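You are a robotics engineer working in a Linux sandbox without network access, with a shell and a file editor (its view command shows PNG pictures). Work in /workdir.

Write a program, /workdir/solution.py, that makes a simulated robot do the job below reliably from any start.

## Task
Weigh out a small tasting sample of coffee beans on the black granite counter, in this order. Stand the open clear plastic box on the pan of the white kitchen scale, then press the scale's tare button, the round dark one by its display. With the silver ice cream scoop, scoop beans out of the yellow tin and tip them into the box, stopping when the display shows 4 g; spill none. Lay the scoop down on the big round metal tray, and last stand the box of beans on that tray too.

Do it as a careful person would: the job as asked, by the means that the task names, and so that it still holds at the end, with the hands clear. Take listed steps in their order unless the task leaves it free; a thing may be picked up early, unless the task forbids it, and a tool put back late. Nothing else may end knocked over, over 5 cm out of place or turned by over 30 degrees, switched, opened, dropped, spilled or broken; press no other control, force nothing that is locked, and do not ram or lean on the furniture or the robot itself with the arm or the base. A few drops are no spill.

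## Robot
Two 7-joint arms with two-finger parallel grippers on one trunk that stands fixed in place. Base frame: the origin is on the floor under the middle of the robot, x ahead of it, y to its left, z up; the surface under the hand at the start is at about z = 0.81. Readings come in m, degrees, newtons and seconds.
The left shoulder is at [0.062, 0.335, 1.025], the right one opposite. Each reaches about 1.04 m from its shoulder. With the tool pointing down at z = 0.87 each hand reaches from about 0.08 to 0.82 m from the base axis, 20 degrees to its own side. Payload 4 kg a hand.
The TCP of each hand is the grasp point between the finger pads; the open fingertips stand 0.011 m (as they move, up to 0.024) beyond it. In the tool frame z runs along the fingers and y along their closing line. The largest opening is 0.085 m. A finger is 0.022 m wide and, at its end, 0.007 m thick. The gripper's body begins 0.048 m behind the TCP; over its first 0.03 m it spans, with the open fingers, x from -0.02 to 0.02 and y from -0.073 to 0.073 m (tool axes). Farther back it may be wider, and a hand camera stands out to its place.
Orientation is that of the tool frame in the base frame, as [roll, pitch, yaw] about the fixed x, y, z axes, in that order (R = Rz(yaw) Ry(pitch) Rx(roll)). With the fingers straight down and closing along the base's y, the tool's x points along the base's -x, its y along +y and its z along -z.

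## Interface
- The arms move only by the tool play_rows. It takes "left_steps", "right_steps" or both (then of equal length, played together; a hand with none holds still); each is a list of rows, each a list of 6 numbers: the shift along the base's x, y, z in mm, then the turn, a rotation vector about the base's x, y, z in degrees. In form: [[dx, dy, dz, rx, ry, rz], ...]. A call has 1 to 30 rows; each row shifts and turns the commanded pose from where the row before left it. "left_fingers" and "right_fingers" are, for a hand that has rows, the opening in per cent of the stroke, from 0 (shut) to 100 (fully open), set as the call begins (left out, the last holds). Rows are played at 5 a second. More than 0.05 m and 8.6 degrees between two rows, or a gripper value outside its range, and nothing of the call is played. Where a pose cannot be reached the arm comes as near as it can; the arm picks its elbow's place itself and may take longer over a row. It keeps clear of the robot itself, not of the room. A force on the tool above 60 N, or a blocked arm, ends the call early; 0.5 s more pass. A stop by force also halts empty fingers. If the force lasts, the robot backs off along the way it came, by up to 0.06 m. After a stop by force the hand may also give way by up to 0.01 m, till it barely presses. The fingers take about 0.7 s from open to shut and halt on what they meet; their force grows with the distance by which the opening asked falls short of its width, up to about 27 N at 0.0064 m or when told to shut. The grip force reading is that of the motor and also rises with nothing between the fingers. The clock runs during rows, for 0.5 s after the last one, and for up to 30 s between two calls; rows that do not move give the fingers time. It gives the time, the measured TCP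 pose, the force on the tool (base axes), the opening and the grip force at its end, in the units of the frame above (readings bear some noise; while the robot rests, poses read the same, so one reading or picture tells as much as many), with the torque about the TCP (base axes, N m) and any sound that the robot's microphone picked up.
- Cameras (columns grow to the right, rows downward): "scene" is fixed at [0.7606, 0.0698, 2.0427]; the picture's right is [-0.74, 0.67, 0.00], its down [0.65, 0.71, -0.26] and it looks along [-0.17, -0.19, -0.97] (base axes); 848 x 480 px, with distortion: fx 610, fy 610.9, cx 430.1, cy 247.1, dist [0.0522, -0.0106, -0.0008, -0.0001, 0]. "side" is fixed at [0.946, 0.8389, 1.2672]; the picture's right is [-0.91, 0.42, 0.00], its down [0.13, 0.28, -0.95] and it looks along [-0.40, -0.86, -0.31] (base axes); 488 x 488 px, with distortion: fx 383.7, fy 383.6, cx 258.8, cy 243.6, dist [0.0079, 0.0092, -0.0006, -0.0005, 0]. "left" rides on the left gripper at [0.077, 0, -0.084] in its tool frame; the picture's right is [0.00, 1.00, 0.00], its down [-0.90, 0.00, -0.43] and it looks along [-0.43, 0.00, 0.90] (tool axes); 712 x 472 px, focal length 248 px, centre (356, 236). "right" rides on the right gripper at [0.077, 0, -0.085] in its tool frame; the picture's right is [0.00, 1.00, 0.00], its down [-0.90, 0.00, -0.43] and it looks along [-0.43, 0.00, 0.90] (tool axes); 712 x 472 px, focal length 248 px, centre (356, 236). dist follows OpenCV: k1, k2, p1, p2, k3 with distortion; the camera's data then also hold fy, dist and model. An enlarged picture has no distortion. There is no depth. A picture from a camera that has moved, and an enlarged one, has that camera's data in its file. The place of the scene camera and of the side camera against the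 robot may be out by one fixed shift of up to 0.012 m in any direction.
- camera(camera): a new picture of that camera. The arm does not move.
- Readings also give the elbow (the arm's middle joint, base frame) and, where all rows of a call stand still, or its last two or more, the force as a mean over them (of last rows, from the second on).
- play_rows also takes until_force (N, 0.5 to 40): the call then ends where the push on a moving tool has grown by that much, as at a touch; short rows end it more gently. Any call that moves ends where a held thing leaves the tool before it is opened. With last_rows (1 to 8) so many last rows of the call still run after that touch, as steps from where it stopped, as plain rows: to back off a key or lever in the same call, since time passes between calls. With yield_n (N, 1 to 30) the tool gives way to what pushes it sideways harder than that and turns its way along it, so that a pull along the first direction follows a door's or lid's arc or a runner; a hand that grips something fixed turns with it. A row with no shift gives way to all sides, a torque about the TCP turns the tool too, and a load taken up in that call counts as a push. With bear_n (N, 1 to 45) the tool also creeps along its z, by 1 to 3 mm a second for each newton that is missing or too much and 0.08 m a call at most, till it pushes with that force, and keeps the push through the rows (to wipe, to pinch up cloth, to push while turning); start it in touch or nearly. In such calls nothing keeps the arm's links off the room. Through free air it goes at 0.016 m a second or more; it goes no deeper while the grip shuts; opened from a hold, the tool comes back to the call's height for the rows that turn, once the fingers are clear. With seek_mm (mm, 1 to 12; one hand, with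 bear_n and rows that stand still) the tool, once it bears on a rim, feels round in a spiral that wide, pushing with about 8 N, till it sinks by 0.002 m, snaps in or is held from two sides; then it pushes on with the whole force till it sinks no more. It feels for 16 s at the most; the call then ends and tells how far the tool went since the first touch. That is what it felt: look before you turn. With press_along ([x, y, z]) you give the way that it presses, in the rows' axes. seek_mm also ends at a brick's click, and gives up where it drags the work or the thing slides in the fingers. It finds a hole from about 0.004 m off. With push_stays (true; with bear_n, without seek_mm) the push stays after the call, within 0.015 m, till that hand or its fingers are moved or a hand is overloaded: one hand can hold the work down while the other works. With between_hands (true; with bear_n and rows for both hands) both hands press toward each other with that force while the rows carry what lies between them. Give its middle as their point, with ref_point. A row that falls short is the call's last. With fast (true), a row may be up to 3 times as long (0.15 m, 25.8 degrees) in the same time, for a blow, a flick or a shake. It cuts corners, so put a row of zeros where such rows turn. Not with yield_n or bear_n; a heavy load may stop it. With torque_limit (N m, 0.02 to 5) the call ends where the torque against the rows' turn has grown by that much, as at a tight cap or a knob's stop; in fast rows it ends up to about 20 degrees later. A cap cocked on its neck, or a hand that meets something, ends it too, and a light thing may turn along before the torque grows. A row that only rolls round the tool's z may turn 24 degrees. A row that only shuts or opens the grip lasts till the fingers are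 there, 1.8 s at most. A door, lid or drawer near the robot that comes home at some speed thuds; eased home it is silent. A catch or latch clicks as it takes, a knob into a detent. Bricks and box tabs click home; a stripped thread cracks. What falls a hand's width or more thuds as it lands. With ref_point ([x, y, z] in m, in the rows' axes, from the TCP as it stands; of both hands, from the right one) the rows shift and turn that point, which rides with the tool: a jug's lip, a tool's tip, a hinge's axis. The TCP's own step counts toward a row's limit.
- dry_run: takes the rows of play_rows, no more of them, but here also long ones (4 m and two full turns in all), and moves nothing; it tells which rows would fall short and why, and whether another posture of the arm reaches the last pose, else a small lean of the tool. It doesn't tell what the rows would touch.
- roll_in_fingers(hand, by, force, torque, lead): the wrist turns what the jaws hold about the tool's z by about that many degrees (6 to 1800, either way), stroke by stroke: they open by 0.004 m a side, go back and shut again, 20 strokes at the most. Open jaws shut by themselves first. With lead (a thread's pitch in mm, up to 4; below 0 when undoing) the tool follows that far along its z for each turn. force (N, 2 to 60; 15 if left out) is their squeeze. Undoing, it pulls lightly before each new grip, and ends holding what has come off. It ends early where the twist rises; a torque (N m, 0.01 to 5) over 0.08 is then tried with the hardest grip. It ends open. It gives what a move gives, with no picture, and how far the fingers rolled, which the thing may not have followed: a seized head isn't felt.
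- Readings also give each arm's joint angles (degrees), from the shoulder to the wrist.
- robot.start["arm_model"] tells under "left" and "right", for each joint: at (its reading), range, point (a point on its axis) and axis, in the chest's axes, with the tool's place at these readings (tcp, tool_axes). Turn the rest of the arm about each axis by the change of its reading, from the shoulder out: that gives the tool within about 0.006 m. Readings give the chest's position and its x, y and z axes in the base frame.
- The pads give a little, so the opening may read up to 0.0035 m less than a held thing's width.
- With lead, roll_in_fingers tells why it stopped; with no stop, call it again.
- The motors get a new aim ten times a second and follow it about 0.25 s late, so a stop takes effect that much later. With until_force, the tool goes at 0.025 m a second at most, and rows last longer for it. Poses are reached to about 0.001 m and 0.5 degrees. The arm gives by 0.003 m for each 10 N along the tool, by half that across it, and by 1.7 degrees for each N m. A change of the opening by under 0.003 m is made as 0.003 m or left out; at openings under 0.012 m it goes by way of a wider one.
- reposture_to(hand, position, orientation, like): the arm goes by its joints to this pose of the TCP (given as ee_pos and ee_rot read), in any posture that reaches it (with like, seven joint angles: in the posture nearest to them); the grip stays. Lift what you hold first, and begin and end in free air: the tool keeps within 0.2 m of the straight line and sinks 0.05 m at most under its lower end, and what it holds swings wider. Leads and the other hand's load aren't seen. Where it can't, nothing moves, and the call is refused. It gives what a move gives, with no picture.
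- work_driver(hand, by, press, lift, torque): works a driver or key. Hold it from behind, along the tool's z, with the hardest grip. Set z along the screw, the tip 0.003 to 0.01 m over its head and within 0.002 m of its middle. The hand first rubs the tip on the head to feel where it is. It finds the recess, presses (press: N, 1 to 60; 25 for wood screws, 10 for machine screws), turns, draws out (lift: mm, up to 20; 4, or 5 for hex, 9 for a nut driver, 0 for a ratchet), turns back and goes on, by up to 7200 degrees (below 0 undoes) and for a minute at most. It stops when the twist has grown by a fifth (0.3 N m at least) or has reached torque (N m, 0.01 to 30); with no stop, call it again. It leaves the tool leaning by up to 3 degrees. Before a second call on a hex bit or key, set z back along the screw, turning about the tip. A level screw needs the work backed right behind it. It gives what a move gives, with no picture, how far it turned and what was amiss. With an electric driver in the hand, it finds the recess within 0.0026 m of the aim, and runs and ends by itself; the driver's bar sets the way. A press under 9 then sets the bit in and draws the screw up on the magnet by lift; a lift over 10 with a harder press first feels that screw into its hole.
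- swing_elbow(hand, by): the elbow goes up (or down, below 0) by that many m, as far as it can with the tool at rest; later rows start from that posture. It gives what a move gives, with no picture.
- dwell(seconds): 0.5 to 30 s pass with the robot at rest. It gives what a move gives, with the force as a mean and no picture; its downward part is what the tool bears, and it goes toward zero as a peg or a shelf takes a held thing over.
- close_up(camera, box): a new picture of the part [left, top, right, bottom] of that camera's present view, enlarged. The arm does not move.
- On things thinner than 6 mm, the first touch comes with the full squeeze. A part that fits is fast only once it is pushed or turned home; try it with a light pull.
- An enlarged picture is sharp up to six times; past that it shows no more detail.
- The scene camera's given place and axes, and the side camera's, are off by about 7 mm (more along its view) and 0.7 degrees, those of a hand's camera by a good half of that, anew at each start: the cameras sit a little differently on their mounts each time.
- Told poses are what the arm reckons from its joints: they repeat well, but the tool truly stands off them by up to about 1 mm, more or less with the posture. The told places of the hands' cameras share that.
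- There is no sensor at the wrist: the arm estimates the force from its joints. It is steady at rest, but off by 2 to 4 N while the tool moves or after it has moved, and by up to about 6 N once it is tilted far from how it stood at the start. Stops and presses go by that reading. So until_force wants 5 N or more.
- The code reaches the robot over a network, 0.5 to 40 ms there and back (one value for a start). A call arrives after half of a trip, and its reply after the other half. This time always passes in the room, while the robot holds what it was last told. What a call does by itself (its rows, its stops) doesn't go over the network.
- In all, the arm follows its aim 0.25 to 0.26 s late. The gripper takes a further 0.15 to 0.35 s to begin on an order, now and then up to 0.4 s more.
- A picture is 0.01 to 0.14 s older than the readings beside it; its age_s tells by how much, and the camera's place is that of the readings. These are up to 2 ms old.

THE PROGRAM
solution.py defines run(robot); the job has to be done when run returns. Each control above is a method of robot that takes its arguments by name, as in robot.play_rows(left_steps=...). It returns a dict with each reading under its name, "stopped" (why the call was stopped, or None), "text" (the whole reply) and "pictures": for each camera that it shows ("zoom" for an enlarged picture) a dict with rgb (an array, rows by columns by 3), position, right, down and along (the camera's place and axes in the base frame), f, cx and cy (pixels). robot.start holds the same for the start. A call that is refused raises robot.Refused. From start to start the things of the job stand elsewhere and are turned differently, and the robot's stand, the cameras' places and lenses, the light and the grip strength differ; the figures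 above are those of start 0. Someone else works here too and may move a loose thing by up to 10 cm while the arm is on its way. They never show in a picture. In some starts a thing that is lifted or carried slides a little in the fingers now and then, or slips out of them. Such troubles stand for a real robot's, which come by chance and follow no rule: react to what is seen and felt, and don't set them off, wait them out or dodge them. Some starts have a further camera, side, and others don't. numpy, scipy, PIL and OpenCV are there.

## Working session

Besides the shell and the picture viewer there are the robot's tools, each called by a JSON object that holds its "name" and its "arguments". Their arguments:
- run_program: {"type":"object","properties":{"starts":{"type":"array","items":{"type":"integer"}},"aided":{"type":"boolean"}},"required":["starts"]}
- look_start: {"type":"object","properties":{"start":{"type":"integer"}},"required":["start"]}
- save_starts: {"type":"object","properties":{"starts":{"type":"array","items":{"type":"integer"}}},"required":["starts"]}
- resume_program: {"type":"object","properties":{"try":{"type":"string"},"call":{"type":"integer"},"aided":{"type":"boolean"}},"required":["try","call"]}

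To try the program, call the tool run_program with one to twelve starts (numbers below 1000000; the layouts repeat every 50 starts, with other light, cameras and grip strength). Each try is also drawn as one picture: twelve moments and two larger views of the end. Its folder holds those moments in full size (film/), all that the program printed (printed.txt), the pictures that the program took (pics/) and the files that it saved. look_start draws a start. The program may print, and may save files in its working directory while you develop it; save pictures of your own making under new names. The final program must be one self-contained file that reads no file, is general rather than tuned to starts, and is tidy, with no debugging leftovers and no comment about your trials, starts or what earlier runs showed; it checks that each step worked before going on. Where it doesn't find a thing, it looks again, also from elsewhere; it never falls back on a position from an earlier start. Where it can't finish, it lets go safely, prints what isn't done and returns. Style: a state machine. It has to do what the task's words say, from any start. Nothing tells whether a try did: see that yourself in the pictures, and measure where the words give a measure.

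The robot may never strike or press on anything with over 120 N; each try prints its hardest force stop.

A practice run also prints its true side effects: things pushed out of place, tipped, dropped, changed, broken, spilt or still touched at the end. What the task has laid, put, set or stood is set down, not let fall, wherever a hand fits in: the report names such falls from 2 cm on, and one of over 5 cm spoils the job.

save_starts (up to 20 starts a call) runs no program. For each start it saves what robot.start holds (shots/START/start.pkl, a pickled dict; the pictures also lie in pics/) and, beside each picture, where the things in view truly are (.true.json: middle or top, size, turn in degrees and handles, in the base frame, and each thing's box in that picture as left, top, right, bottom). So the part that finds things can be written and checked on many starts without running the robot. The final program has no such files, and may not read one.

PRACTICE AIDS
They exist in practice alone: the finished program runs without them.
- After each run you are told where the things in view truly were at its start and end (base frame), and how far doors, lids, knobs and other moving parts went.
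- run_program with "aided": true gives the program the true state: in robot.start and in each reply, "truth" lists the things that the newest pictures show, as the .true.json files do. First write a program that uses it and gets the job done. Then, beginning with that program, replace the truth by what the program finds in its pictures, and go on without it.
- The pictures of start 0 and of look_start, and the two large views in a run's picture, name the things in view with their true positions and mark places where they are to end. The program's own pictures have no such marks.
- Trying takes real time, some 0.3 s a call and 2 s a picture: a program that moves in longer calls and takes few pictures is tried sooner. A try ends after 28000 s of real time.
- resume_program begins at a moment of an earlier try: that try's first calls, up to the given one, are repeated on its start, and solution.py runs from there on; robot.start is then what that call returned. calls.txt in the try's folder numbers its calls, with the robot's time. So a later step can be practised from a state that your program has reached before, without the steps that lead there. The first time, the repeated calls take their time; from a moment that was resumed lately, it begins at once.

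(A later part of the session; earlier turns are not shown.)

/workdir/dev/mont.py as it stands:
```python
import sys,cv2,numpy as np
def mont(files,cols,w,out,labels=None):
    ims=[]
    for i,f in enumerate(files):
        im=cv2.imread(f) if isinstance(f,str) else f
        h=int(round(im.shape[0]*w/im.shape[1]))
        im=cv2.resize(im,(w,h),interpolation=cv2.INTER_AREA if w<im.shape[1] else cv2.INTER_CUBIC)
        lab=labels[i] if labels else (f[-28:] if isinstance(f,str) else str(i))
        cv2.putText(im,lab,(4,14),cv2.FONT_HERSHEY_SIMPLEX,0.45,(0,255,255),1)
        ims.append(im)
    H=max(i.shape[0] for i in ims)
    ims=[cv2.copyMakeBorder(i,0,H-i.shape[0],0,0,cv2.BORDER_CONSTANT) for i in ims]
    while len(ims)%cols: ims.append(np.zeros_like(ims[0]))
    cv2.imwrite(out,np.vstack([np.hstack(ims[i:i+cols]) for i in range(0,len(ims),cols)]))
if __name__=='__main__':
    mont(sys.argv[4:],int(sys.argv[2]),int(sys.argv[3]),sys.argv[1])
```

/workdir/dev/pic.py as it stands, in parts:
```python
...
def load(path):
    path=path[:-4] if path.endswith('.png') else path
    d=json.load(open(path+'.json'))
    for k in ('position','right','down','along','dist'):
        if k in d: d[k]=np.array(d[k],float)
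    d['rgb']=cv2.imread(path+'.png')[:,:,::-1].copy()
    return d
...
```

View /workdir/runs/014_start8/film.png

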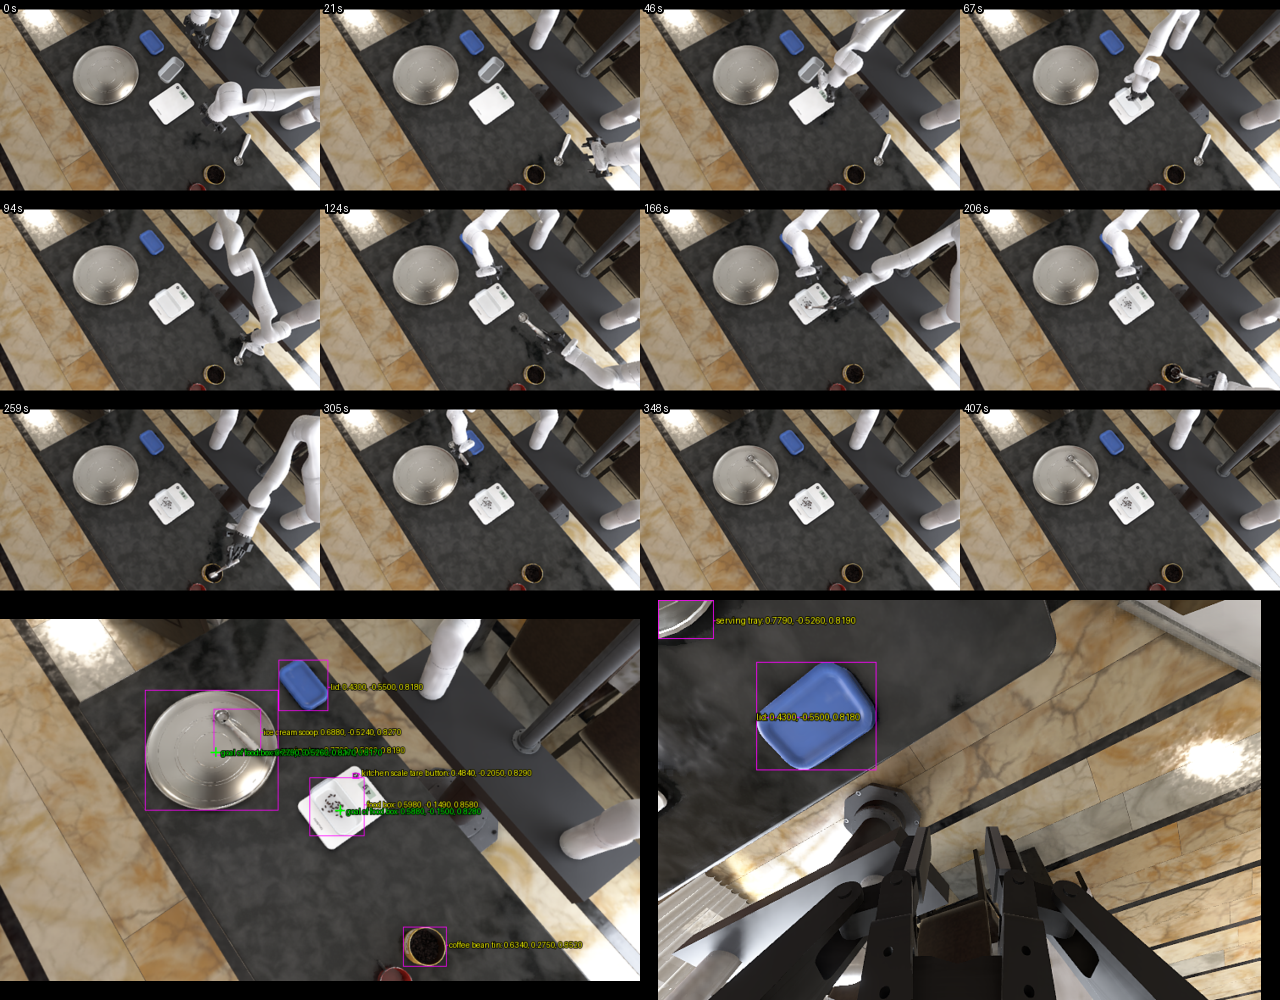

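```bash
cd /workdir; grep -v "display [0-3]" runs/014_start12/printed.txt | sed -n 1,215p | cut -c1-150; grep "display" runs/014_start12/printed.txt | awk '{printf "%s ", $NF}'
```

```text
[0 0s] STATE survey cpu 0.3
[1 6s]   reposture left [-60.1  17.9   0.3  80.4  -0.3  81.9  30.4] [-62.   17.8  -2.7  80.6   0.8  81.6  29.3]
[2 16s]   reposture right [-61.1  17.7  -1.3  80.8   0.3  81.4  29.6] [-62.   17.8  -2.7  80.7   0.8  81.6  29.3]
[3 16s]   spot scale fixed (0.556 -0.049 -0) err [-14.2  -6.6] yaw -0.1
[3 16s]   spot tray fixed (0.774 -0.457 0) err [-17.4 -12.5] yaw 0.0
[3 16s]   spot box fixed (0.379 -0.293 -2) err [-15.7  -4.4] yaw 1.4
[3 16s]   spot tin fixed (0.778 0.206 -0) err [-11.5  -5.7] yaw 0.0
[3 16s]   spot scoop fixed (0.398 0.242 -122) err [-14.7  -2.8] yaw 0.7
[3 16s]   spot lid fixed (0.412 -0.451 90) err [-17.6  -9.2] yaw -0.1
[3 16s]   spot mug fixed (0.715 0.370 0) 
[5 23s]   go left [ 524    7 1003] off 1.1 mm 0.3 w 85.1 q [ 12  37 -39  71  21  71  11]
[7 26s]   go left [ 500  -81 1003] off 0.9 mm 0.1 w 85.1 q [ 62  43  35  56 -16  83 -64] FORECAST OFF [ 20   1  48   2 -32   0  19]
[9 29s]   go left [ 543  -59 1014] off 1.0 mm 0.3 w 85.1 q [  66   44   61   65  -42   79 -134] FORECAST OFF [ 3  3 10  0 -8  4  4]
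[11 38s]   reposture left [-60.5  17.8  -0.5  80.6   0.1  81.6  29.7] [-62.   17.8  -2.7  80.6   0.8  81.6  29.3]
[12 42s]   go right [ 524 -104 1003] off 1.3 mm 0.2 w 85.1 q [  0  30 -38  81  16  67  22]
[14 44s]   go right [ 500  -16 1003] off 0.6 mm 0.2 w 85.1 q [ 59  34  35  73 -12  74 -56] FORECAST OFF [ 27   2  48   1 -27   0  20]
[16 50s]   go right [ 612  -81 1003] off 0.9 mm 0.3 w 85.1 q [ 12  52 -34  38  19  98 117] FORECAST OFF [ -7   3 -24  -1  19   1  -8]
[17 50s]   mount scene 1 [-1.5  2.4  6.8] [-0.47, -0.37, -0.2]
[17 50s]   mount right 3 [-3.1  5.2 -7.8] [-0.18, -0.09, 0.09]
[17 50s]   mount left 3 [-1.6  2.9 -9.8] [-0.18, -0.04, -0.13]
[17 50s]   mount side 0 [0. 0. 0.] [0.0, 0.0, 0.0]
[17 50s]   scale [0.5 0.1] rms [0.11, 0.38, 0.3, 0.26, 0.37, 0.44, 0.36]
[18 54s]   go right [ 280 -710 1070] off 1.6 mm 0.3 w 85.1 q [-51  18  13  81  -4  82  34]
[19 54s]   spot tray fixed (0.790 -0.447 0) err [-0.8 -1.6] yaw 0.0
[19 54s]   spot box fixed (0.396 -0.290 -3) err [ 0.7 -1.1] yaw -0.1
[19 54s]   spot tin fixed (0.790 0.211 -0) err [-0.1 -1. ] yaw 0.0
[19 54s]   spot scoop fixed (0.413 0.246 -122) err [-0.2  0.5] yaw 1.0
[19 54s]   spot lid fixed (0.431 -0.441 89) err [1.1 0.7] yaw -0.8
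[19 54s] STATE box_to_scale cpu 6.6
[20 58s]   go right [ 393 -332  913] off 2.1 mm 0.3 w 34.4 q [-18  15 -13 118  -5  48   6]
[21 58s]   spot box hand (0.394 -0.290 -3) err [-1.2 -1.3] yaw 0.4
[22 60s]   go right [ 392 -332  903] off 1.2 mm 0.3 w 34.4 q [-18  16 -13 120  -5  45   6]
[23 62s]   feel right short 0.7 [-1.3, -0.1, 1.8]
[24 63s]   fingers right 0 w 6.8
[25 64s]   go right [ 392 -332  897] off 0.6 mm 0.2 w 6.8 q [-17  16 -13 120  -5  45   6]
[26 69s]   go right [556 -42 897] off 0.5 mm 0.4 w 6.8 q [  40   39   14   80   -7   56 -115]
[27 70s]   stopped stopped in row 5 (right hand): the force on the tool changed by as much as was asked; the 
[27 70s]   feel right short 5.7 [1.7, -0.1, 3.1]
[28 72s]   fingers right 40 w 34.0
[29 73s]   go right [557 -42 932] off 1.1 mm 0.1 w 34.0 q [  40   37   15   77   -6   61 -116]
[30 74s]   go right [ 496  -16 1002] off 0.7 mm 0.1 w 34.0 q [  45   27   14   81   -7   64 -121]
[31 74s]   spot scale hand (0.569 -0.042 0) err [-0.8 -0.2] yaw 0.1
[32 74s]   display 80
[32 74s] STATE tare cpu 8.2
[33 78s]   go right [483 -97 905] off 0.5 mm 0.5 w 0.0 q [  42   32   20   92  -13   59 -137]
[34 78s]   spot scale hand (0.569 -0.042 0) err [-0.9 -0.1] yaw 0.0
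[35 79s]   go right [483 -97 863] off 0.2 mm 0.2 w 0.0 q [  42   35   20   95  -14   52 -136]
[36 81s]   stopped stopped in row 8 (right hand): the force on the tool changed by as much as was asked; the 
[37 82s]   go right [483 -97 905] off 0.9 mm 0.2 w 0.0 q [  42   32   21   92  -13   58 -138]
[38 85s]   go right [ 527  -25 1004] off 2.0 mm 0.2 w 0.0 q [  43   32   21   72  -16   72 -142]
[39 85s]   spot scale hand (0.570 -0.042 0) err [-0.4  0.2] yaw 0.1
[40 85s] STATE fetch_tin cpu 10.5
[41 92s]   go right [ 280 -710 1070] off 1.7 mm 0.2 w 0.0 q [-95  28 -58  79  23  86   9] FORECAST OFF [-61   8 -96  -3  35   3 -33]
[42 96s]   go left [746 211 935] off 0.4 mm 0.3 w 30.1 q [  7  68 -26  12  25 101  77]
[43 96s]   spot tin hand (0.792 0.214 -0) err [1.8 1.5] yaw 0.0
[44 97s]   go left [748 214 925] off 0.7 mm 0.4 w 30.1 q [  6  67 -26  16  24  98  76]
[45 99s]   feel left short 0.9 [-1.5, -1.1, 1.7]
[46 100s]   fingers left 0 w 5.2
[47 102s]   go left [749 214 901] off 1.3 mm 0.2 w 5.2 q [  6  68 -26  20  24  94  76]
[48 104s]   go left [531 140 901] off 0.5 mm 0.3 w 5.2 q [  3  38 -32  86  22  62  50]
[49 106s]   stopped stopped in row 5 (left hand): the force on the tool changed by as much as was asked; the c
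[49 106s]   feel left short 5.6 [-0.6, -0.5, 1.4]
[50 109s]   fingers left 35 w 30.1
[51 110s]   go left [532 139 935] off 1.1 mm 0.2 w 30.1 q [  3  36 -33  83  20  67  52]
[51 110s] STATE take_scoop cpu 12.3
[52 112s]   go left [442 292 882] off 0.9 mm 0.3 w 50.8 q [-50  75 -66  81  10  86 112] FORECAST OFF [ -4   7 -13   0  10   1 -10]
[53 112s]   spot scoop hand (0.414 0.246 -122) err [1.3 0.9] yaw 1.3
[54 115s]   feel left short 1.2 [0.2, -1.6, 0.6]
[55 116s]   fingers left 0 w 26.8
[56 118s]   go left [442 293 955] off 1.0 mm 0.2 w 26.8 q [-50  68 -69  80   5  91 108]
[57 118s]   grip lean 58.0 [-49.   -1.5  22.4] err [5.3 4.9 1.2]
[57 118s] STATE dig cpu 12.9
[58 119s]   go left [442 294 955] off 0.6 mm 0.1 w 26.8 q [-50  68 -69  80   5  91 108]
[59 122s]   go right [ 523 -119  987] off 0.3 mm 0.1 w 0.0 q [-16  49 -68  74  28  81  14]
[60 122s]   spot scale hand (0.570 -0.042 0) err [ 0.1 -0.4] yaw 0.1
[62 126s]   go left [ 525  224 1026] off 0.8 mm 0.6 w 26.8 q [-38  24 -54  95   2  54  48]
[63 126s]   spot tin hand (0.575 0.141 -0) err [1.  0.4] yaw 0.0
[64 129s]   feel left short 0.4 [0.0, -1.7, -0.7]
[65 129s]   grip lean 60.5 [-61.   -1.5  22.4] err [ 3.3 -2.5 -3.3]
[65 129s]   spot tin hand (0.575 0.142 -0) err [0.5 0.8] yaw 0.0
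[66 131s]   go left [ 548  184 1006] off 0.3 mm 0.2 w 26.8 q [  2  38 -35  67  24  88  26]
[67 134s]   go left [539 200 983] off 0.2 mm 0.1 w 26.8 q [-18  30 -44  88  15  61  33]
[68 134s]   grip lean 60.5 [-61.   -1.5  22.4] err [ 2.5 -1.2 -4.4]
[68 134s]   spot tin hand (0.577 0.138 -0) err [1.  0.9] yaw 0.0
[69 139s]   go left [522 231 965] off 0.4 mm 0.2 w 26.8 q [-40  29 -54 104   4  42  50]
[71 140s]   grip lean 60.5 [-61.    0.   22.4] err [ 1.9 -3.3 -3.4]
[72 142s]   go left [ 523  232 1032] off 0.2 mm 0.2 w 26.8 q [-43  24 -57  96   0  53  51]
[72 142s] STATE pour cpu 14.8
[73 144s]   go left [ 529   56 1032] off 0.2 mm 0.5 w 26.8 q [ -7  24 -45  93  11  46  13]
[74 146s]   go left [529  56 955] off 0.4 mm 0.1 w 26.8 q [ -3  28 -39 101  16  33   9]
[112 175s]   go left [529  56 955] off 0.4 mm 0.2 w 26.8 q [ -4  28 -40 101  17  33   9]
[113 177s]   go left [ 529   56 1032] off 1.0 mm 0.3 w 26.8 q [ -7  23 -44  93  11  46  13]
[114 177s] STATE dig cpu 15.5
[115 177s]   go left [ 528   57 1033] off 0.5 mm 0.0 w 26.8 q [ -7  23 -44  93  11  46  13]
[117 180s]   go left [ 500  214 1032] off 0.6 mm 0.2 w 26.8 q [-40  14 -53 105  -4  46  37]
[118 180s]   spot tin hand (0.578 0.138 -0) err [1.6 0.9] yaw 0.0
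[119 184s]   feel left short 1.0 [-1.3, -1.7, -0.1]
[120 184s]   grip lean 61.5 [-52.    0.   22.4] err [-1.8  1.7  3.4]
[120 184s]   spot tin hand (0.577 0.138 -0) err [0.9 0.8] yaw 0.0
[121 185s]   go left [544 171 998] off 0.7 mm 0.5 w 26.8 q [  4  37 -32  68  21  86  11]
[122 188s]   go left [533 182 976] off 1.2 mm 0.3 w 26.8 q [-13  27 -39  92  15  56  17]
[123 188s]   grip lean 61.0 [-52.    0.   22.4] err [-1.1  1.2  3.8]
[123 188s]   spot tin hand (0.580 0.134 -0) err [0.5 0.5] yaw 0.0
[124 193s]   go left [509 206 960] off 0.9 mm 0.2 w 26.8 q [-33  22 -50 112   5  31  31]
[126 194s]   grip lean 61.5 [-52.    0.   22.4] err [-0.6  0.8  6.6]
[127 196s]   go left [ 509  206 1027] off 0.4 mm 0.2 w 26.8 q [-39  16 -54 105  -1  43  34]
[127 196s] STATE pour cpu 16.0
[128 198s]   go left [ 534   50 1027] off 0.7 mm 0.2 w 26.8 q [ -8  25 -46  93  13  44  11]
[129 200s]   go left [534  50 950] off 0.7 mm 0.3 w 26.8 q [ -4  29 -40 101  18  31   8]
[156 221s]   display 4
[157 224s]   go left [534  50 950] off 0.6 mm 0.3 w 26.8 q [ -3  29 -39 102  17  31   9]
[158 226s]   go left [ 534   50 1027] off 0.7 mm 0.2 w 26.8 q [ -6  24 -44  93  12  44  12]
[159 226s]   display 4
[159 226s] STATE empty_scoop cpu 16.4
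[160 227s]   go left [ 534   51 1028] off 0.4 mm 0.0 w 26.8 q [ -6  24 -44  93  12  44  12]
[161 229s]   go left [ 509  206 1027] off 1.0 mm 0.3 w 26.8 q [-37  16 -52 105  -3  43  36]
[162 229s]   spot tin hand (0.581 0.135 -0) err [0.6 1. ] yaw 0.0
[163 232s]   feel left short 1.0 [-1.3, -1.4, 0.8]
[164 232s]   grip lean 61.0 [-49.    0.   22.4] err [-2.4  2.3  9.5]
[164 232s]   spot tin hand (0.580 0.135 -0) err [1.2 0.3] yaw 0.0
[165 232s]   display 4
[166 235s]   go right [ 280 -710 1070] off 1.4 mm 0.1 w 0.0 q [-89  23 -43  80  16  83  16] FORECAST OFF [ 8 -5 16  0 -8 -3  7]
[167 239s]   go left [501 155 978] off 1.4 mm 0.4 w 26.8 q [ 36  24 -21 129  94  62 -11]
[169 243s]   go left [485 161 959] off 2.3 mm 0.3 w 26.8 q [  4  13 -23 118  22  26 -29]
[170 248s]   go left [524 194 978] off 2.8 mm 0.5 w 26.8 q [-48  42 -48 109 -44  45 -15] FORECAST OFF [-5  3 -8  0  7 -4 -5]
[172 251s]   go left [511 205 959] off 1.5 mm 0.3 w 26.8 q [-37  24 -56 112  12  31  24]
[173 252s]   go left [ 511  205 1026] off 1.9 mm 0.3 w 26.8 q [-43  20 -62 104   6  44  28]
[173 252s] STATE lay_scoop cpu 17.1
[174 252s]   spot tray fixed (0.790 -0.447 0) err [-0.8 -1.7] yaw 0.0
[175 254s]   go left [ 510  206 1024] off 1.0 mm 0.0 w 26.8 q [-43  20 -62 104   6  43  28]
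[176 261s]   go left [ 670 -418  935] off 1.2 mm 0.2 w 26.8 q [ 40  74 -35  32  29  20   6]
[177 266s]   feel left short 9.1 [-3.2, 0.4, 5.1]
[178 268s]   fingers left 60 w 51.1
[180 269s]   go left [ 671 -418  893] off 1.4 mm 0.1 w 51.1 q [ 39  77 -34  34  28  14   7]
[181 269s]   spot scoop hand NOT SEEN
[181 269s] STATE return_tin cpu 18.0
[182 273s]   go left [536 135 935] off 2.1 mm 0.2 w 29.2 q [ -3  41 -46  81  30  70  44]
[183 273s]   spot tin hand (0.577 0.137 -0) err [1.2 1.4] yaw 0.0
[184 275s]   go left [533 137 925] off 1.6 mm 0.5 w 29.2 q [ -4  41 -46  83  31  69  44]
[185 277s]   feel left short 0.8 [-1.1, -0.8, 1.8]
[186 278s]   fingers left 0 w 4.9
[187 279s]   go left [534 137 901] off 0.8 mm 0.2 w 4.9 q [ -3  43 -45  84  32  66  43]
[188 282s]   go left [746 211 901] off 0.9 mm 0.4 w 3.6 q [  4  68 -39  22  36  94  73]
[189 284s]   stopped stopped in row 5 (left hand): the force on the tool changed by as much as was asked; the c
[189 284s]   feel left short 4.6 [-0.9, -0.4, 1.4]
[190 285s]   fingers left 35 w 30.1
[191 286s]   go left [746 211 935] off 0.8 mm 0.1 w 30.1 q [  6  68 -38  14  36 100  75]
[191 286s] STATE box_to_tray cpu 18.6
[192 290s]   go left [ 280  710 1070] off 0.7 mm 0.3 w 30.1 q [-72  19 -17  80   6  82  25]
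[193 294s]   go right [556 -42 931] off 1.1 mm 0.3 w 34.0 q [  4  50 -59  75  49  75  26]
[194 294s]   spot box hand (0.562 -0.005 0) err [-35.9  38.3] yaw -89.9
[195 297s]   go right [562 -47 931] off 1.4 mm 0.2 w 34.0 q [ 29  39   5  72 -10  66 -21] FORECAST OFF [ 24  -8  50   1 -37  -3  26]
[196 297s]   spot box hand (0.597 -0.043 90) err [-0.6 -0.2] yaw -0.2
[197 300s]   go right [555 -43 931] off 0.8 mm 0.4 w 34.0 q [ 20  39 -21  76  20  63  44] FORECAST OFF [ -5   1 -10   0   8   1  -6]
[198 300s]   spot box hand (0.562 -0.005 0) err [-35.8  37.9] yaw -89.8
[199 302s]   go right [562 -47 931] off 0.9 mm 0.2 w 34.0 q [ 30  39   8  72 -13  66 -19] FORECAST OFF [  7   0  14   1 -10   1   7]
[200 302s]   spot box hand (0.597 -0.043 90) err [-1.  -0.2] yaw -0.2
box_to_tray: the box cannot be seen well enough to take it
[200 302s] STATE recover cpu 20.9
[201 306s]   go right [ 280 -710 1070] off 0.8 mm 0.3 w 34.0 q [-32  20  41  82 -13  83  43]
[202 306s]   spot scale fixed (0.571 -0.043 0) err [ 0.6 -0.7] yaw 0.2
[202 306s]   spot tray fixed (0.790 -0.447 0) err [-0.7 -1.7] yaw 0.0
[202 306s]   spot box fixed (0.514 -0.038 90) err [-84.4   4.8] yaw -0.1
[202 306s]   spot tin fixed (0.787 0.212 -0) err [ 0.3 -0.6] yaw 0.0
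[202 306s]   spot scoop fixed NOT SEEN
[202 306s]   spot lid fixed (0.431 -0.441 89) err [1.3 0.7] yaw -1.0
[202 306s]   spot mug fixed (0.725 0.375 0) err [-25. -18.] yaw 0.0
[202 306s] STATE box_to_tray cpu 22.5
[203 311s]   go right [472 -38 931] off 2.5 mm 0.2 w 34.0 q [32 29 -9 91 10 56 45]
[204 311s]   spot box hand (0.598 -0.043 90) err [0.3 0.3] yaw -0.1
[205 313s]   go right [556 -43 931] off 1.8 mm 0.3 w 34.0 q [27 37 -8 77 10 61 52]
[206 313s]   spot box hand (0.562 -0.005 -0) err [-35.9  38.3] yaw 90.0
[207 316s]   go right [562 -47 931] off 1.9 mm 0.2 w 34.0 q [ 35  40  17  72 -19  68 -15] FORECAST OFF [ 5  0  9  0 -6  1  4]
[208 316s]   spot box hand (0.597 -0.044 90) err [-0.7 -0.5] yaw -0.0
[209 319s]   go right [555 -44 931] off 1.1 mm 0.2 w 34.0 q [ 19  39 -24  76  22  63  44] FORECAST OFF [-14   2 -25  -1  18   3 -13]
[210 319s]   spot box hand (0.562 -0.005 0) err [-36.   37.7] yaw -89.9
box_to_tray: the box cannot be seen well enough to take it
[210 319s] STATE recover cpu 24.4
[211 322s]   go right [ 280 -710 1070] off 1.0 mm 0.0 w 34.0 q [-47  18  19  81  -6  82  36]
[212 322s]   spot scale fixed (0.571 -0.043 0) err [ 0.5 -0.7] yaw 0.2
[212 322s]   spot tray fixed (0.790 -0.447 0) err [-0.7 -1.6] yaw 0.0
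[212 322s]   spot box fixed (0.514 -0.038 90) err [-84.4   4.7] yaw -0.1
[212 322s]   spot tin fixed (0.787 0.212 -0) err [ 0.3 -0.5] yaw 0.0
[212 322s]   spot scoop fixed NOT SEEN
[212 322s]   spot lid fixed (0.431 -0.441 89) err [1.1 0.8] yaw -0.9
[212 322s]   spot mug fixed (0.730 0.375 0) err [-20. -18.] yaw 0.0
[212 322s] STATE box_to_tray cpu 25.9
[213 327s]   go right [472 -38 931] off 0.9 mm 0.2 w 34.0 q [ 20  32 -28  90  23  58  34]
[214 327s]   spot box hand (0.598 -0.043 90) err [0.4 0.3] yaw -0.1
[215 330s]   go right [556 -43 931] off 1.5 mm 0.2 w 34.0 q [ 18  40 -27  75  23  64  42]
[216 330s]   spot box hand (0.563 -0.005 0) err [-35.5  38.2] yaw -90.0
[217 333s]   go right [563 -47 931] off 0.9 mm 0.1 w 34.0 q [ 32  39  11  72 -14  67 -18] FORECAST OFF [ 11  -1  21   1 -15   1  11]
[218 333s]   spot box hand (0.597 -0.043 90) err [-0.8 -0.3] yaw -0.2
[219 335s]   go right [555 -43 931] off 1.4 mm 0.5 w 34.0 q [ 21  38 -19  76  18  62  46] FORECAST OFF [ -8   1 -14   0  10   1  -7]
[220 335s]   spot box hand (0.562 -0.005 0) err [-36.   37.8] yaw -89.9
box_to_tray: the box cannot be seen well enough to take it
[220 335s] STATE recover cpu 27.9
[221 338s]   go right [ 280 -710 1070] off 2.4 mm 0.4 w 34.0 q [-43  18  25  81  -8  82  38]
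[222 338s]   spot scale fixed (0.571 -0.043 0) err [ 0.6 -0.7] yaw 0.2
[222 338s]   spot tray fixed (0.791 -0.447 0) err [-0.5 -1.5] yaw 0.0
[222 338s]   spot box fixed (0.514 -0.038 90) err [-84.4   4.7] yaw -0.1
[222 338s]   spot tin fixed (0.787 0.212 -0) err [ 0.2 -0.5] yaw 0.0
[222 338s]   spot scoop fixed NOT SEEN
[222 338s]   spot lid fixed (0.431 -0.442 89) err [1.4 0.3] yaw -0.9
[222 338s]   spot mug fixed NOT SEEN
[222 338s] STATE box_to_tray cpu 29.4
[223 344s]   go right [472 -38 931] off 1.1 mm 0.1 w 34.0 q [ 23  31 -23  90  19  57  38]
[224 344s]   spot box hand (0.598 -0.043 90) err [0.4 0.2] yaw -0.1
[225 346s]   go right [556 -43 931] off 1.1 mm 0.3 w 34.0 q [ 20  39 -22  76  20  63  44]
[226 346s]   spot box hand (0.562 -0.005 0) err [-35.7  38. ] yaw -89.8
[227 349s]   go right [562 -47 931] off 1.5 mm 0.3 w 34.0 q [ 32  39  12  72 -15  67 -18] FORECAST OFF [  9   0  17   0 -12   1   8]
[228 349s]   spot box hand (0.597 -0.043 90) err [-0.5 -0.2] yaw -0.2
[229 351s]   go right [555 -43 931] off 0.4 mm 0.3 w 34.0 q [ 22  38 -18  76  17  63  47] FORECAST OFF [ -7   1 -14  -1  10   2  -7]
[230 351s]   spot box hand (0.562 -0.005 0) err [-35.7  37.8] yaw -89.9
box_to_tray: the box cannot be seen well enough to take it
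80 0 0 0 0 0 0 0 0 0 0 0 0 0 0 0 0 0 0 0 0 0 0 0 0 0 0 2 2 2 2 2 2 2 3 3 3 4 4 4 
```

```bash
cd /workdir; sed -n 1,75p runs/014_start1/printed.txt | cut -c1-150; grep -E "mount|scale \[" runs/014_start3/printed.txt; ls runs/014_start12/pics | grep png | tr '\n' ' '
```

```text
[0 0s] STATE survey cpu 0.4
[1 7s]   reposture left [-61.7  17.8  -1.9  80.6   0.3  81.6  29.8] [-62.   17.8  -2.7  80.6   0.8  81.6  29.3]
[2 13s]   reposture right [-61.3  17.8  -1.7  80.6   0.5  81.7  29.8] [-62.   17.8  -2.7  80.6   0.8  81.6  29.3]
[3 13s]   spot scale fixed (0.619 0.140 1) err [-0.7 -4.4] yaw 0.6
[3 13s]   spot tray fixed (0.826 -0.202 0) err [-2.7 -0.4] yaw 0.0
[3 13s]   spot box fixed (0.502 -0.059 90) err [ 2.1 -2.8] yaw 0.2
[3 13s]   spot tin fixed (0.809 0.201 -0) err [-4.2 -4. ] yaw 0.0
[3 13s]   spot scoop fixed (0.482 0.365 134) err [-0.7 -9.8] yaw 0.6
[3 13s]   spot lid fixed (0.486 -0.254 86) err [6.4 1.9] yaw -3.6
[3 13s]   spot mug fixed NOT SEEN
[4 20s]   go left [ 590  315 1135] off 1.2 mm 0.3 w 85.3 q [-15  28 -27  58  10  90  22]
[5 20s]   spot mug hand (0.805 0.605 0) 
[6 22s]   go left [ 280  710 1070] off 1.1 mm 0.3 w 85.3 q [-60  18   0  80   0  82  30]
[8 25s]   go left [ 587  195 1003] off 1.2 mm 0.3 w 85.3 q [ -8  34 -33  74  13  71  37]
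[10 27s]   go left [ 563  107 1003] off 0.8 mm 0.3 w 85.3 q [ 50  35  40  73 -17  74 -42] FORECAST OFF [ 26   3  48   2 -28   1  21]
[12 30s]   go left [ 606  129 1014] off 0.3 mm 0.3 w 85.3 q [  48   38   58   74  -40   75 -112]
[14 34s]   go left [ 280  710 1070] off 1.0 mm 0.4 w 85.3 q [-96  27 -58  79  23  86  10] FORECAST OFF [ -70    5 -110   -3   40    1  -37]
[15 38s]   go right [ 587   84 1003] off 0.8 mm 0.2 w 85.3 q [ 26  52 -35  40  25  86  12]
[17 41s]   go right [ 612  107 1012] off 0.7 mm 0.3 w 85.3 q [ 29  55 -44  36  43  86  97]
[19 45s]   go right [507 172 973] off 1.2 mm 0.2 w 85.3 q [ 87  66  89  59 -53  79 -57] FORECAST OFF [ 32  19  99   2 -88   8  46]
[20 45s]   mount scene 1 [  0.5  -0.3 -13.4] [-0.07, 0.07, -0.01]
[20 45s]   mount right 3 [0.9 1.5 2.2] [0.12, 0.26, 0.07]
[20 45s]   mount left 3 [ 0.1  2.8 -9.2] [-0.06, 0.07, -0.04]
[20 45s]   mount side 0 [0. 0. 0.] [0.0, 0.0, 0.0]
[20 45s]   scale [0.2 0.6] rms [0.15, 0.21, 0.16, 0.27, 0.5, 1.14, 1.42]
[21 53s]   reposture right [-60.7  17.9  -1.1  80.6   0.5  81.6  29.5] [-62.   17.8  -2.7  80.6   0.8  81.6  29.3]
[22 53s]   spot tray fixed (0.831 -0.201 0) err [1.7 1.4] yaw 0.0
[22 53s]   spot box fixed (0.502 -0.056 90) err [ 1.8 -0.1] yaw 0.3
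[22 53s]   spot tin fixed (0.811 0.206 -0) err [-1.8  1.1] yaw 0.0
[22 53s]   spot scoop fixed (0.481 0.373 134) err [-1.9 -1.7] yaw 0.6
[22 53s]   spot lid fixed (0.483 -0.254 90) err [3.1 2.1] yaw 0.4
[22 53s] STATE box_to_scale cpu 7.1
[23 58s]   go left [460 -56 913] off 0.8 mm 0.3 w 34.0 q [ 17  51 -61  79  52  74   8]
[24 58s]   spot box hand (0.501 -0.056 90) err [ 1.3 -0.4] yaw 0.1
[25 61s]   feel left short 1.0 [-0.4, -0.7, 1.5]
[26 62s]   fingers left 0 w 6.9
[27 63s]   go left [460 -56 897] off 0.7 mm 0.1 w 6.9 q [ 17  51 -59  81  52  71   8]
[28 66s]   go left [606 145 897] off 0.9 mm 0.3 w 6.9 q [ -9  54 -63  78  54  72  34]
[29 67s]   feel left short 5.6 [-1.1, 0.0, 8.7]
[30 69s]   fingers left 40 w 34.0
[31 70s]   go left [607 145 932] off 4.7 mm 0.4 w 34.0 q [ -9  52 -63  76  52  75  36]
[32 72s]   go left [ 546  170 1002] off 1.1 mm 0.3 w 34.0 q [-13  41 -67  81  47  82  35]
[33 72s]   spot scale hand (0.620 0.144 0) err [ 0.3 -0.1] yaw 0.3
[34 72s]   display 80
[34 72s] STATE tare cpu 8.7
[35 74s]   go left [535  89 905] off 0.5 mm 0.5 w 0.0 q [ -5  57 -71  78  53  82  55]
[36 74s]   spot scale hand (0.620 0.143 0) err [ 0.5 -0.7] yaw 0.2
[37 76s]   go left [535  88 863] off 1.1 mm 0.2 w 0.0 q [ -5  60 -68  82  56  76  53]
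[38 78s]   stopped stopped in row 9 (left hand): the force on the tool changed by as much as was asked; the c
[39 79s]   go left [535  88 905] off 0.6 mm 0.3 w 0.0 q [ -5  56 -70  79  52  80  55]
[40 81s]   go left [ 578  160 1004] off 0.6 mm 0.2 w 0.0 q [ -7  50 -71  67  53  94  67]
[41 81s]   spot scale hand (0.621 0.144 0) err [ 0.7 -0.2] yaw 0.3
[42 81s]   display 0
[42 81s] STATE fetch_tin cpu 10.8
[43 86s]   go left [773 184 935] off 1.5 mm 0.3 w 30.0 q [-10  67 -65  38  45  78  37]
[44 86s]   spot tin hand (0.816 0.208 -0) err [3.1 2.8] yaw 0.0
[45 87s]   go left [778 186 925] off 1.7 mm 0.3 w 30.0 q [-10  68 -65  38  45  77  38]
[46 89s]   feel left short 1.6 [0.3, -3.5, 1.6]
[47 90s]   fingers left 0 w 8.0
[48 91s]   go left [779 186 919] off 1.4 mm 0.2 w 8.0 q [-10  68 -65  38  45  77  37]
[49 94s]   go left [572 363 919] off 0.4 mm 0.3 w 8.0 q [-53  54 -75  92  42  60  35]
[50 96s]   stopped stopped in row 8 (left hand): the force on the tool changed by as much as was asked; the c
[50 96s]   feel left short 7.8 [-0.4, -0.9, 2.5]
[51 98s]   fingers left 35 w 29.5
[52 99s]   go left [572 364 938] off 0.5 mm 0.1 w 29.5 q [-54  53 -77  90  41  63  35]
[52 99s] STATE take_scoop cpu 12.5
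[52 99s] STATE turn_scoop cpu 12.6
[53 101s]   go left [509 344 887] off 0.3 mm 0.5 w 50.8 q [-62  47 -72 114  44  37  17]
[54 101s]   spot scoop hand NOT SEEN
[55 103s]   go left [ 425  406 1035] off 0.4 mm 0.4 w 50.8 q [-77  28 -87 102  26  70  15]
[56 103s]   spot scoop hand (0.482 0.375 133) err [-0.6 -0.2] yaw 0.0
[57 105s]   go left [510 346 887] off 0.5 mm 0.4 w 50.8 q [-62  48 -72 114  45  38  17]
[58 105s]   spot scoop hand NOT SEEN
[59 107s]   go left [ 427  407 1035] off 0.4 mm 0.2 w 50.8 q [-77  28 -87 101  27  71  15]
[60 107s]   spot scoop hand (0.483 0.376 133) err [0.  0.7] yaw -0.1
[17 39s]   mount scene 1 [-2.9 -1.4 -9. ] [0.13, -0.45, 0.65]
[17 39s]   mount right 3 [-2.3  1.   8.8] [0.02, -0.05, -0.17]
[17 39s]   mount left 3 [  1.   -1.8 -11. ] [-0.04, 0.1, -0.08]
[17 39s]   mount side 0 [0. 0. 0.] [0.0, 0.0, 0.0]
[17 39s]   scale [0.8 0.1] rms [0.13, 0.24, 0.23, 0.2, 0.56, 0.86, 2.54]
000_left.png 000_right.png 000_scene.png 000_side.png 005_scene.png 006_zoom.png 009_left.png 011_left.png 014_left.png 018_right.png 021_right.png 024_right.png 026_scene.png 028_right.png 041_right.png 042_zoom.png 044_right.png 050_right.png 051_zoom.png 055_left.png 068_left.png 072_zoom.png 076_right.png 077_zoom.png 080_left.png 082_zoom.png 086_zoom.png 089_zoom.png 094_zoom.png 096_zoom.png 098_zoom.png 101_zoom.png 103_zoom.png 105_zoom.png 107_zoom.png 109_zoom.png 111_zoom.png 113_zoom.png 116_zoom.png 118_zoom.png 120_zoom.png 122_zoom.png 124_zoom.png 126_zoom.png 129_zoom.png 131_zoom.png 133_zoom.png 137_zoom.png 139_zoom.png 141_left.png 143_zoom.png 147_zoom.png 150_zoom.png 155_zoom.png 157_zoom.png 159_zoom.png 161_zoom.png 163_zoom.png 165_zoom.png 168_zoom.png 170_zoom.png 172_zoom.png 174_zoom.png 176_zoom.png 178_zoom.png 180_zoom.png 183_zoom.png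 186_zoom.png 189_left.png 191_zoom.png 192_zoom.png 203_scene.png 211_left.png 213_left.png 225_right.png 227_right.png 230_right.png 232_right.png 234_scene.png 236_right.png 238_right.png 240_right.png 242_right.png 245_scene.png 247_right.png 249_right.png 251_right.png 253_right.png 255_scene.png 257_right.png 259_right.png 261_right.png 263_right.png 
```

```bash
cd /workdir; ls runs/014_start1/pics | grep png | sed -n 14,26p | tr '\n' ' '; P=runs/014_start12/pics; python dev/mont.py /tmp/a.png 3 600 $P/225_right.png $P/227_right.png $P/211_left.png $P/072_zoom.png $P/082_zoom.png $P/086_zoom.png $P/089_zoom.png $P/133_zoom.png $P/186_zoom.png
```

```text
030_scene.png 033_left.png 044_left.png 045_zoom.png 047_left.png 053_left.png 054_zoom.png 057_left.png 069_left.png 072_left.png 074_left.png 076_left.png 079_left.png 
```

View /tmp/a.png

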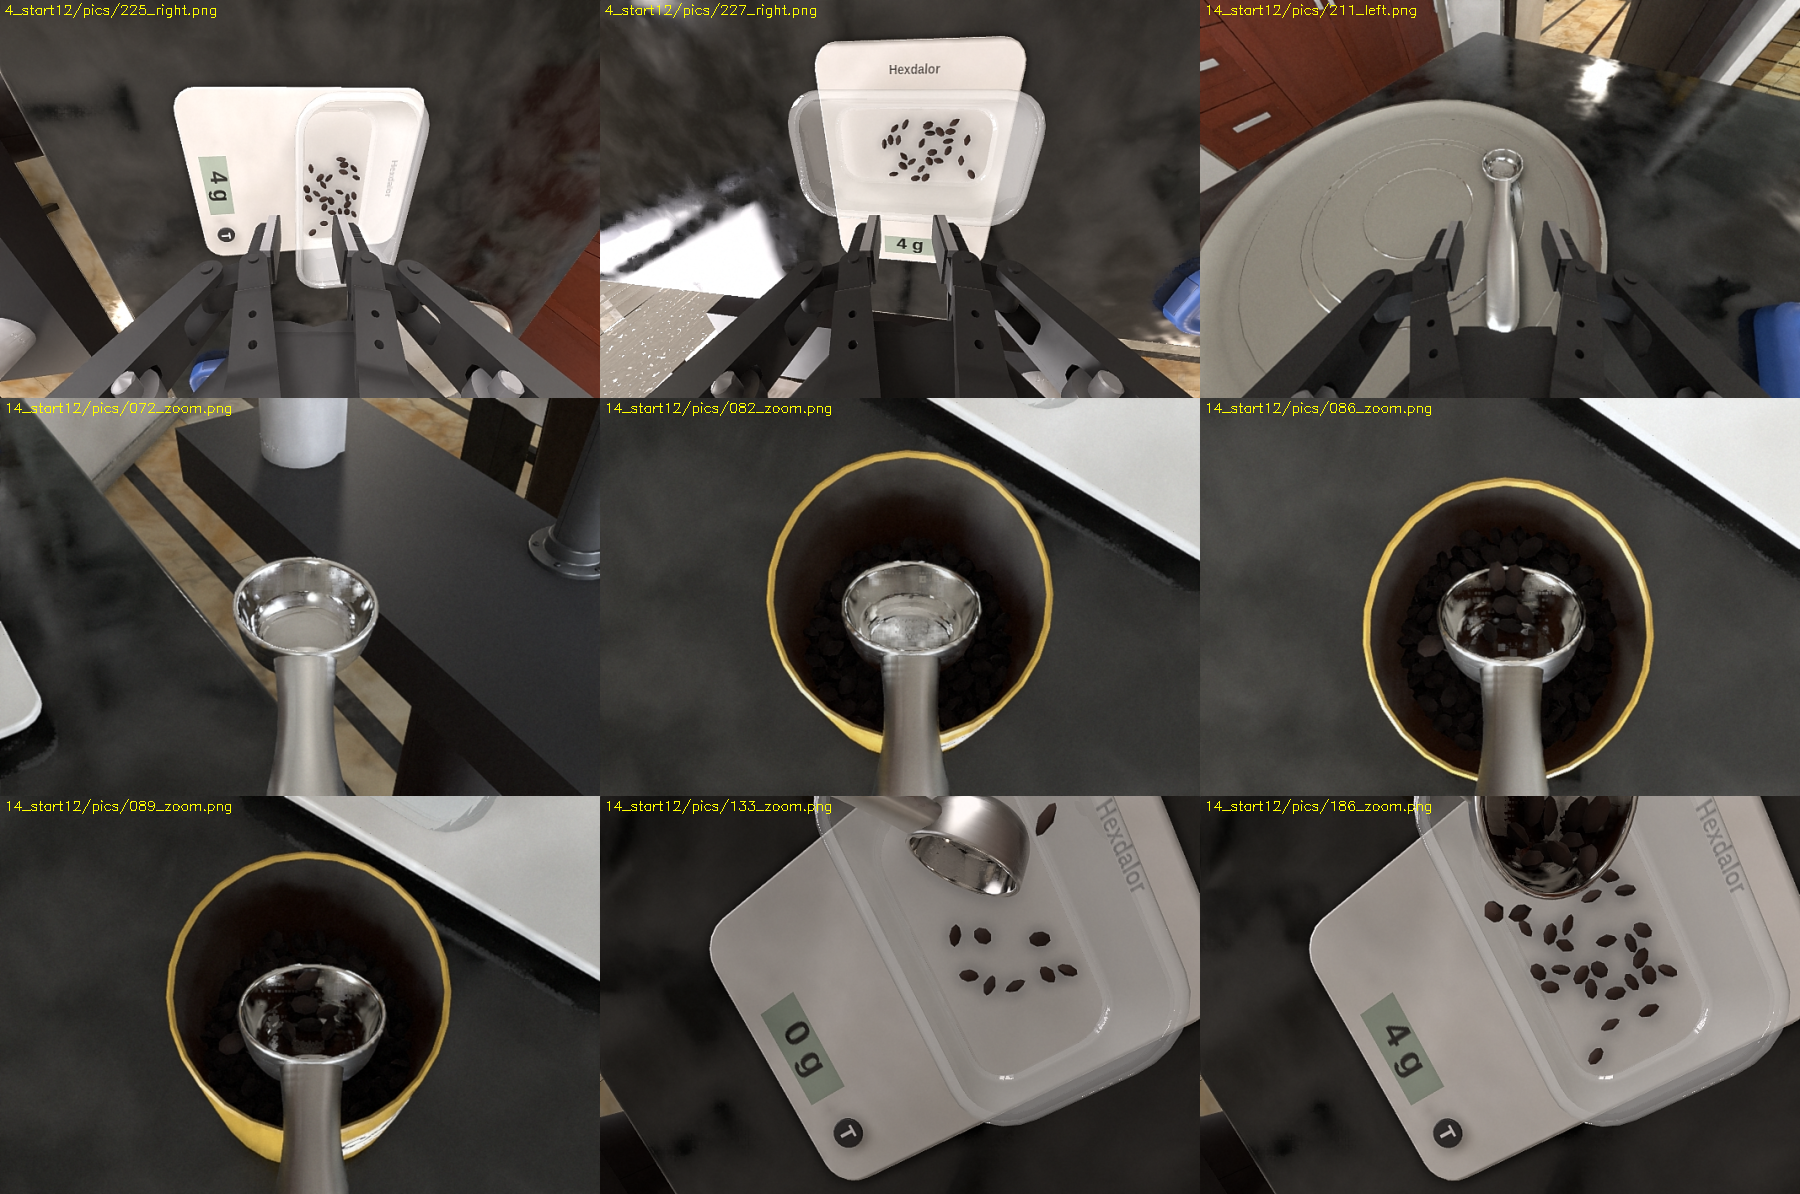

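```bash
cd /workdir; cat dev/pic.py; python - <<'EOF'
import json
t=json.load(open('/workdir/shots/8/pics/000_scene.true.json'))
for x in t['things']:
    if 'scoop' in x['name'] or 'box' in x['name']: print(x)
EOF
cat runs/014_start12/pics/082_zoom.json; ls runs/014_start12/pics | grep true | head -3; grep -n "grip lean" runs/014_start12/printed.txt runs/014_start8/printed.txt; sed -n 66,72p runs/014_start12/calls.txt
```

```text
import json,cv2,numpy as np
def load(path):
    path=path[:-4] if path.endswith('.png') else path
    d=json.load(open(path+'.json'))
    for k in ('position','right','down','along','dist'):
        if k in d: d[k]=np.array(d[k],float)
    d['rgb']=cv2.imread(path+'.png')[:,:,::-1].copy()
    return d
def proj(pic,P):
    d=np.asarray(P,float)-pic['position']; z=d@pic['along']
    x=(d@pic['right'])/z; y=(d@pic['down'])/z
    if 'dist' in pic:
        k1,k2,p1,p2,k3=pic['dist']; r2=x*x+y*y; g=1+k1*r2+k2*r2**2+k3*r2**3
        x,y=x*g+2*p1*x*y+p2*(r2+2*x*x), y*g+p1*(r2+2*y*y)+2*p2*x*y
    return np.stack([pic['cx']+pic['f']*x,pic['cy']+pic.get('fy',pic['f'])*y],-1)
def ortho(pic,c,z,half,res,yaw=0):
    hx,hy=half if np.ndim(half) else (half,half)
    u,v=np.meshgrid(np.arange(-hx,hx,res),np.arange(hy,-hy,-res))
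    ca,sa=np.cos(np.radians(yaw)),np.sin(np.radians(yaw))
    P=np.stack([c[0]+ca*u-sa*v,c[1]+sa*u+ca*v,np.full_like(u,z)],-1)
    m=proj(pic,P).astype(np.float32)
    return cv2.remap(pic['rgb'],m[...,0],m[...,1],cv2.INTER_LINEAR)
def ray(pic,uv):
    d=pic['along']+pic['right']*(uv[0]-pic['cx'])/pic['f']+pic['down']*(uv[1]-pic['cy'])/pic['f']
    return d/np.linalg.norm(d)
def onplane(pic,uv,z):
    d=ray(pic,uv); return pic['position']+d*(z-pic['position'][2])/d[2]
{'name': 'food box', 'centre': [0.457, -0.311, 0.84], 'size': [0.162, 0.09, 0.061], 'yaw': -167.0, 'tilt': 0, 'foot_top_z': [0.81, 0.871], 'box': [419, 125, 488, 196]}
{'name': 'ice cream scoop', 'centre': [0.411, 0.283, 0.823], 'size': [0.19, 0.048, 0.026], 'yaw': 26.0, 'tilt': 0, 'foot_top_z': [0.81, 0.836], 'handles': [[0.373, 0.265, 0.823]], 'box': [619, 328, 666, 414]}
{"position": [0.5442, 0.1918, 1.0662], "right": [-0.8671, -0.4981, -0.0048], "down": [-0.4978, 0.866, 0.0479], "along": [-0.0196, 0.044, -0.9988], "f": 666.0, "cx": 361.4, "cy": 501.5, "age_s": 0.027}runs/014_start12/printed.txt:72:[57 118s]   grip lean 58.0 [-49.   -1.5  22.4] err [5.3 4.9 1.2]
runs/014_start12/printed.txt:81:[65 129s]   grip lean 60.5 [-61.   -1.5  22.4] err [ 3.3 -2.5 -3.3]
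runs/014_start12/printed.txt:85:[68 134s]   grip lean 60.5 [-61.   -1.5  22.4] err [ 2.5 -1.2 -4.4]
runs/014_start12/printed.txt:88:[71 140s]   grip lean 60.5 [-61.    0.   22.4] err [ 1.9 -3.3 -3.4]
runs/014_start12/printed.txt:121:[120 184s]   grip lean 61.5 [-52.    0.   22.4] err [-1.8  1.7  3.4]
runs/014_start12/printed.txt:125:[123 188s]   grip lean 61.0 [-52.    0.   22.4] err [-1.1  1.2  3.8]
runs/014_start12/printed.txt:128:[126 194s]   grip lean 61.5 [-52.    0.   22.4] err [-0.6  0.8  6.6]
runs/014_start12/printed.txt:155:[164 232s]   grip lean 61.0 [-49.    0.   22.4] err [-2.4  2.3  9.5]
runs/014_start8/printed.txt:74:[60 120s]   grip lean 63.5 [-52.    1.5  22.4] err [-2.4  4.3 -4. ]
runs/014_start8/printed.txt:83:[68 130s]   grip lean 58.0 [-52.    1.5  22.4] err [-2.8  1.9  2.8]
runs/014_start8/printed.txt:87:[71 135s]   grip lean 58.0 [-52.    1.5  22.4] err [-2.4  0.5  3.6]
runs/014_start8/printed.txt:90:[74 141s]   grip lean 57.5 [-52.    1.5  22.4] err [-2.4  1.4  3.3]
runs/014_start8/printed.txt:126:[129 193s]   grip lean 58.0 [-52.    1.5  22.4] err [-2.7  1.6  3.7]
runs/014_start8/printed.txt:130:[132 198s]   grip lean 58.0 [-52.    1.5  22.4] err [-1.5  0.5  3.7]
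runs/014_start8/printed.txt:133:[135 204s]   grip lean 58.0 [-52.    1.5  22.4] err [-2.   1.8  3.2]
runs/014_start8/printed.txt:165:[183 252s]   grip lean 58.0 [-52.    1.5  22.4] err [-2.1  1.7  3.9]
66 131.0 s play_rows
67 133.7 s play_rows
68 133.7 s close_up
69 138.7 s play_rows
70 140.2 s play_rows
71 140.3 s close_up
72 141.8 s play_rows
```

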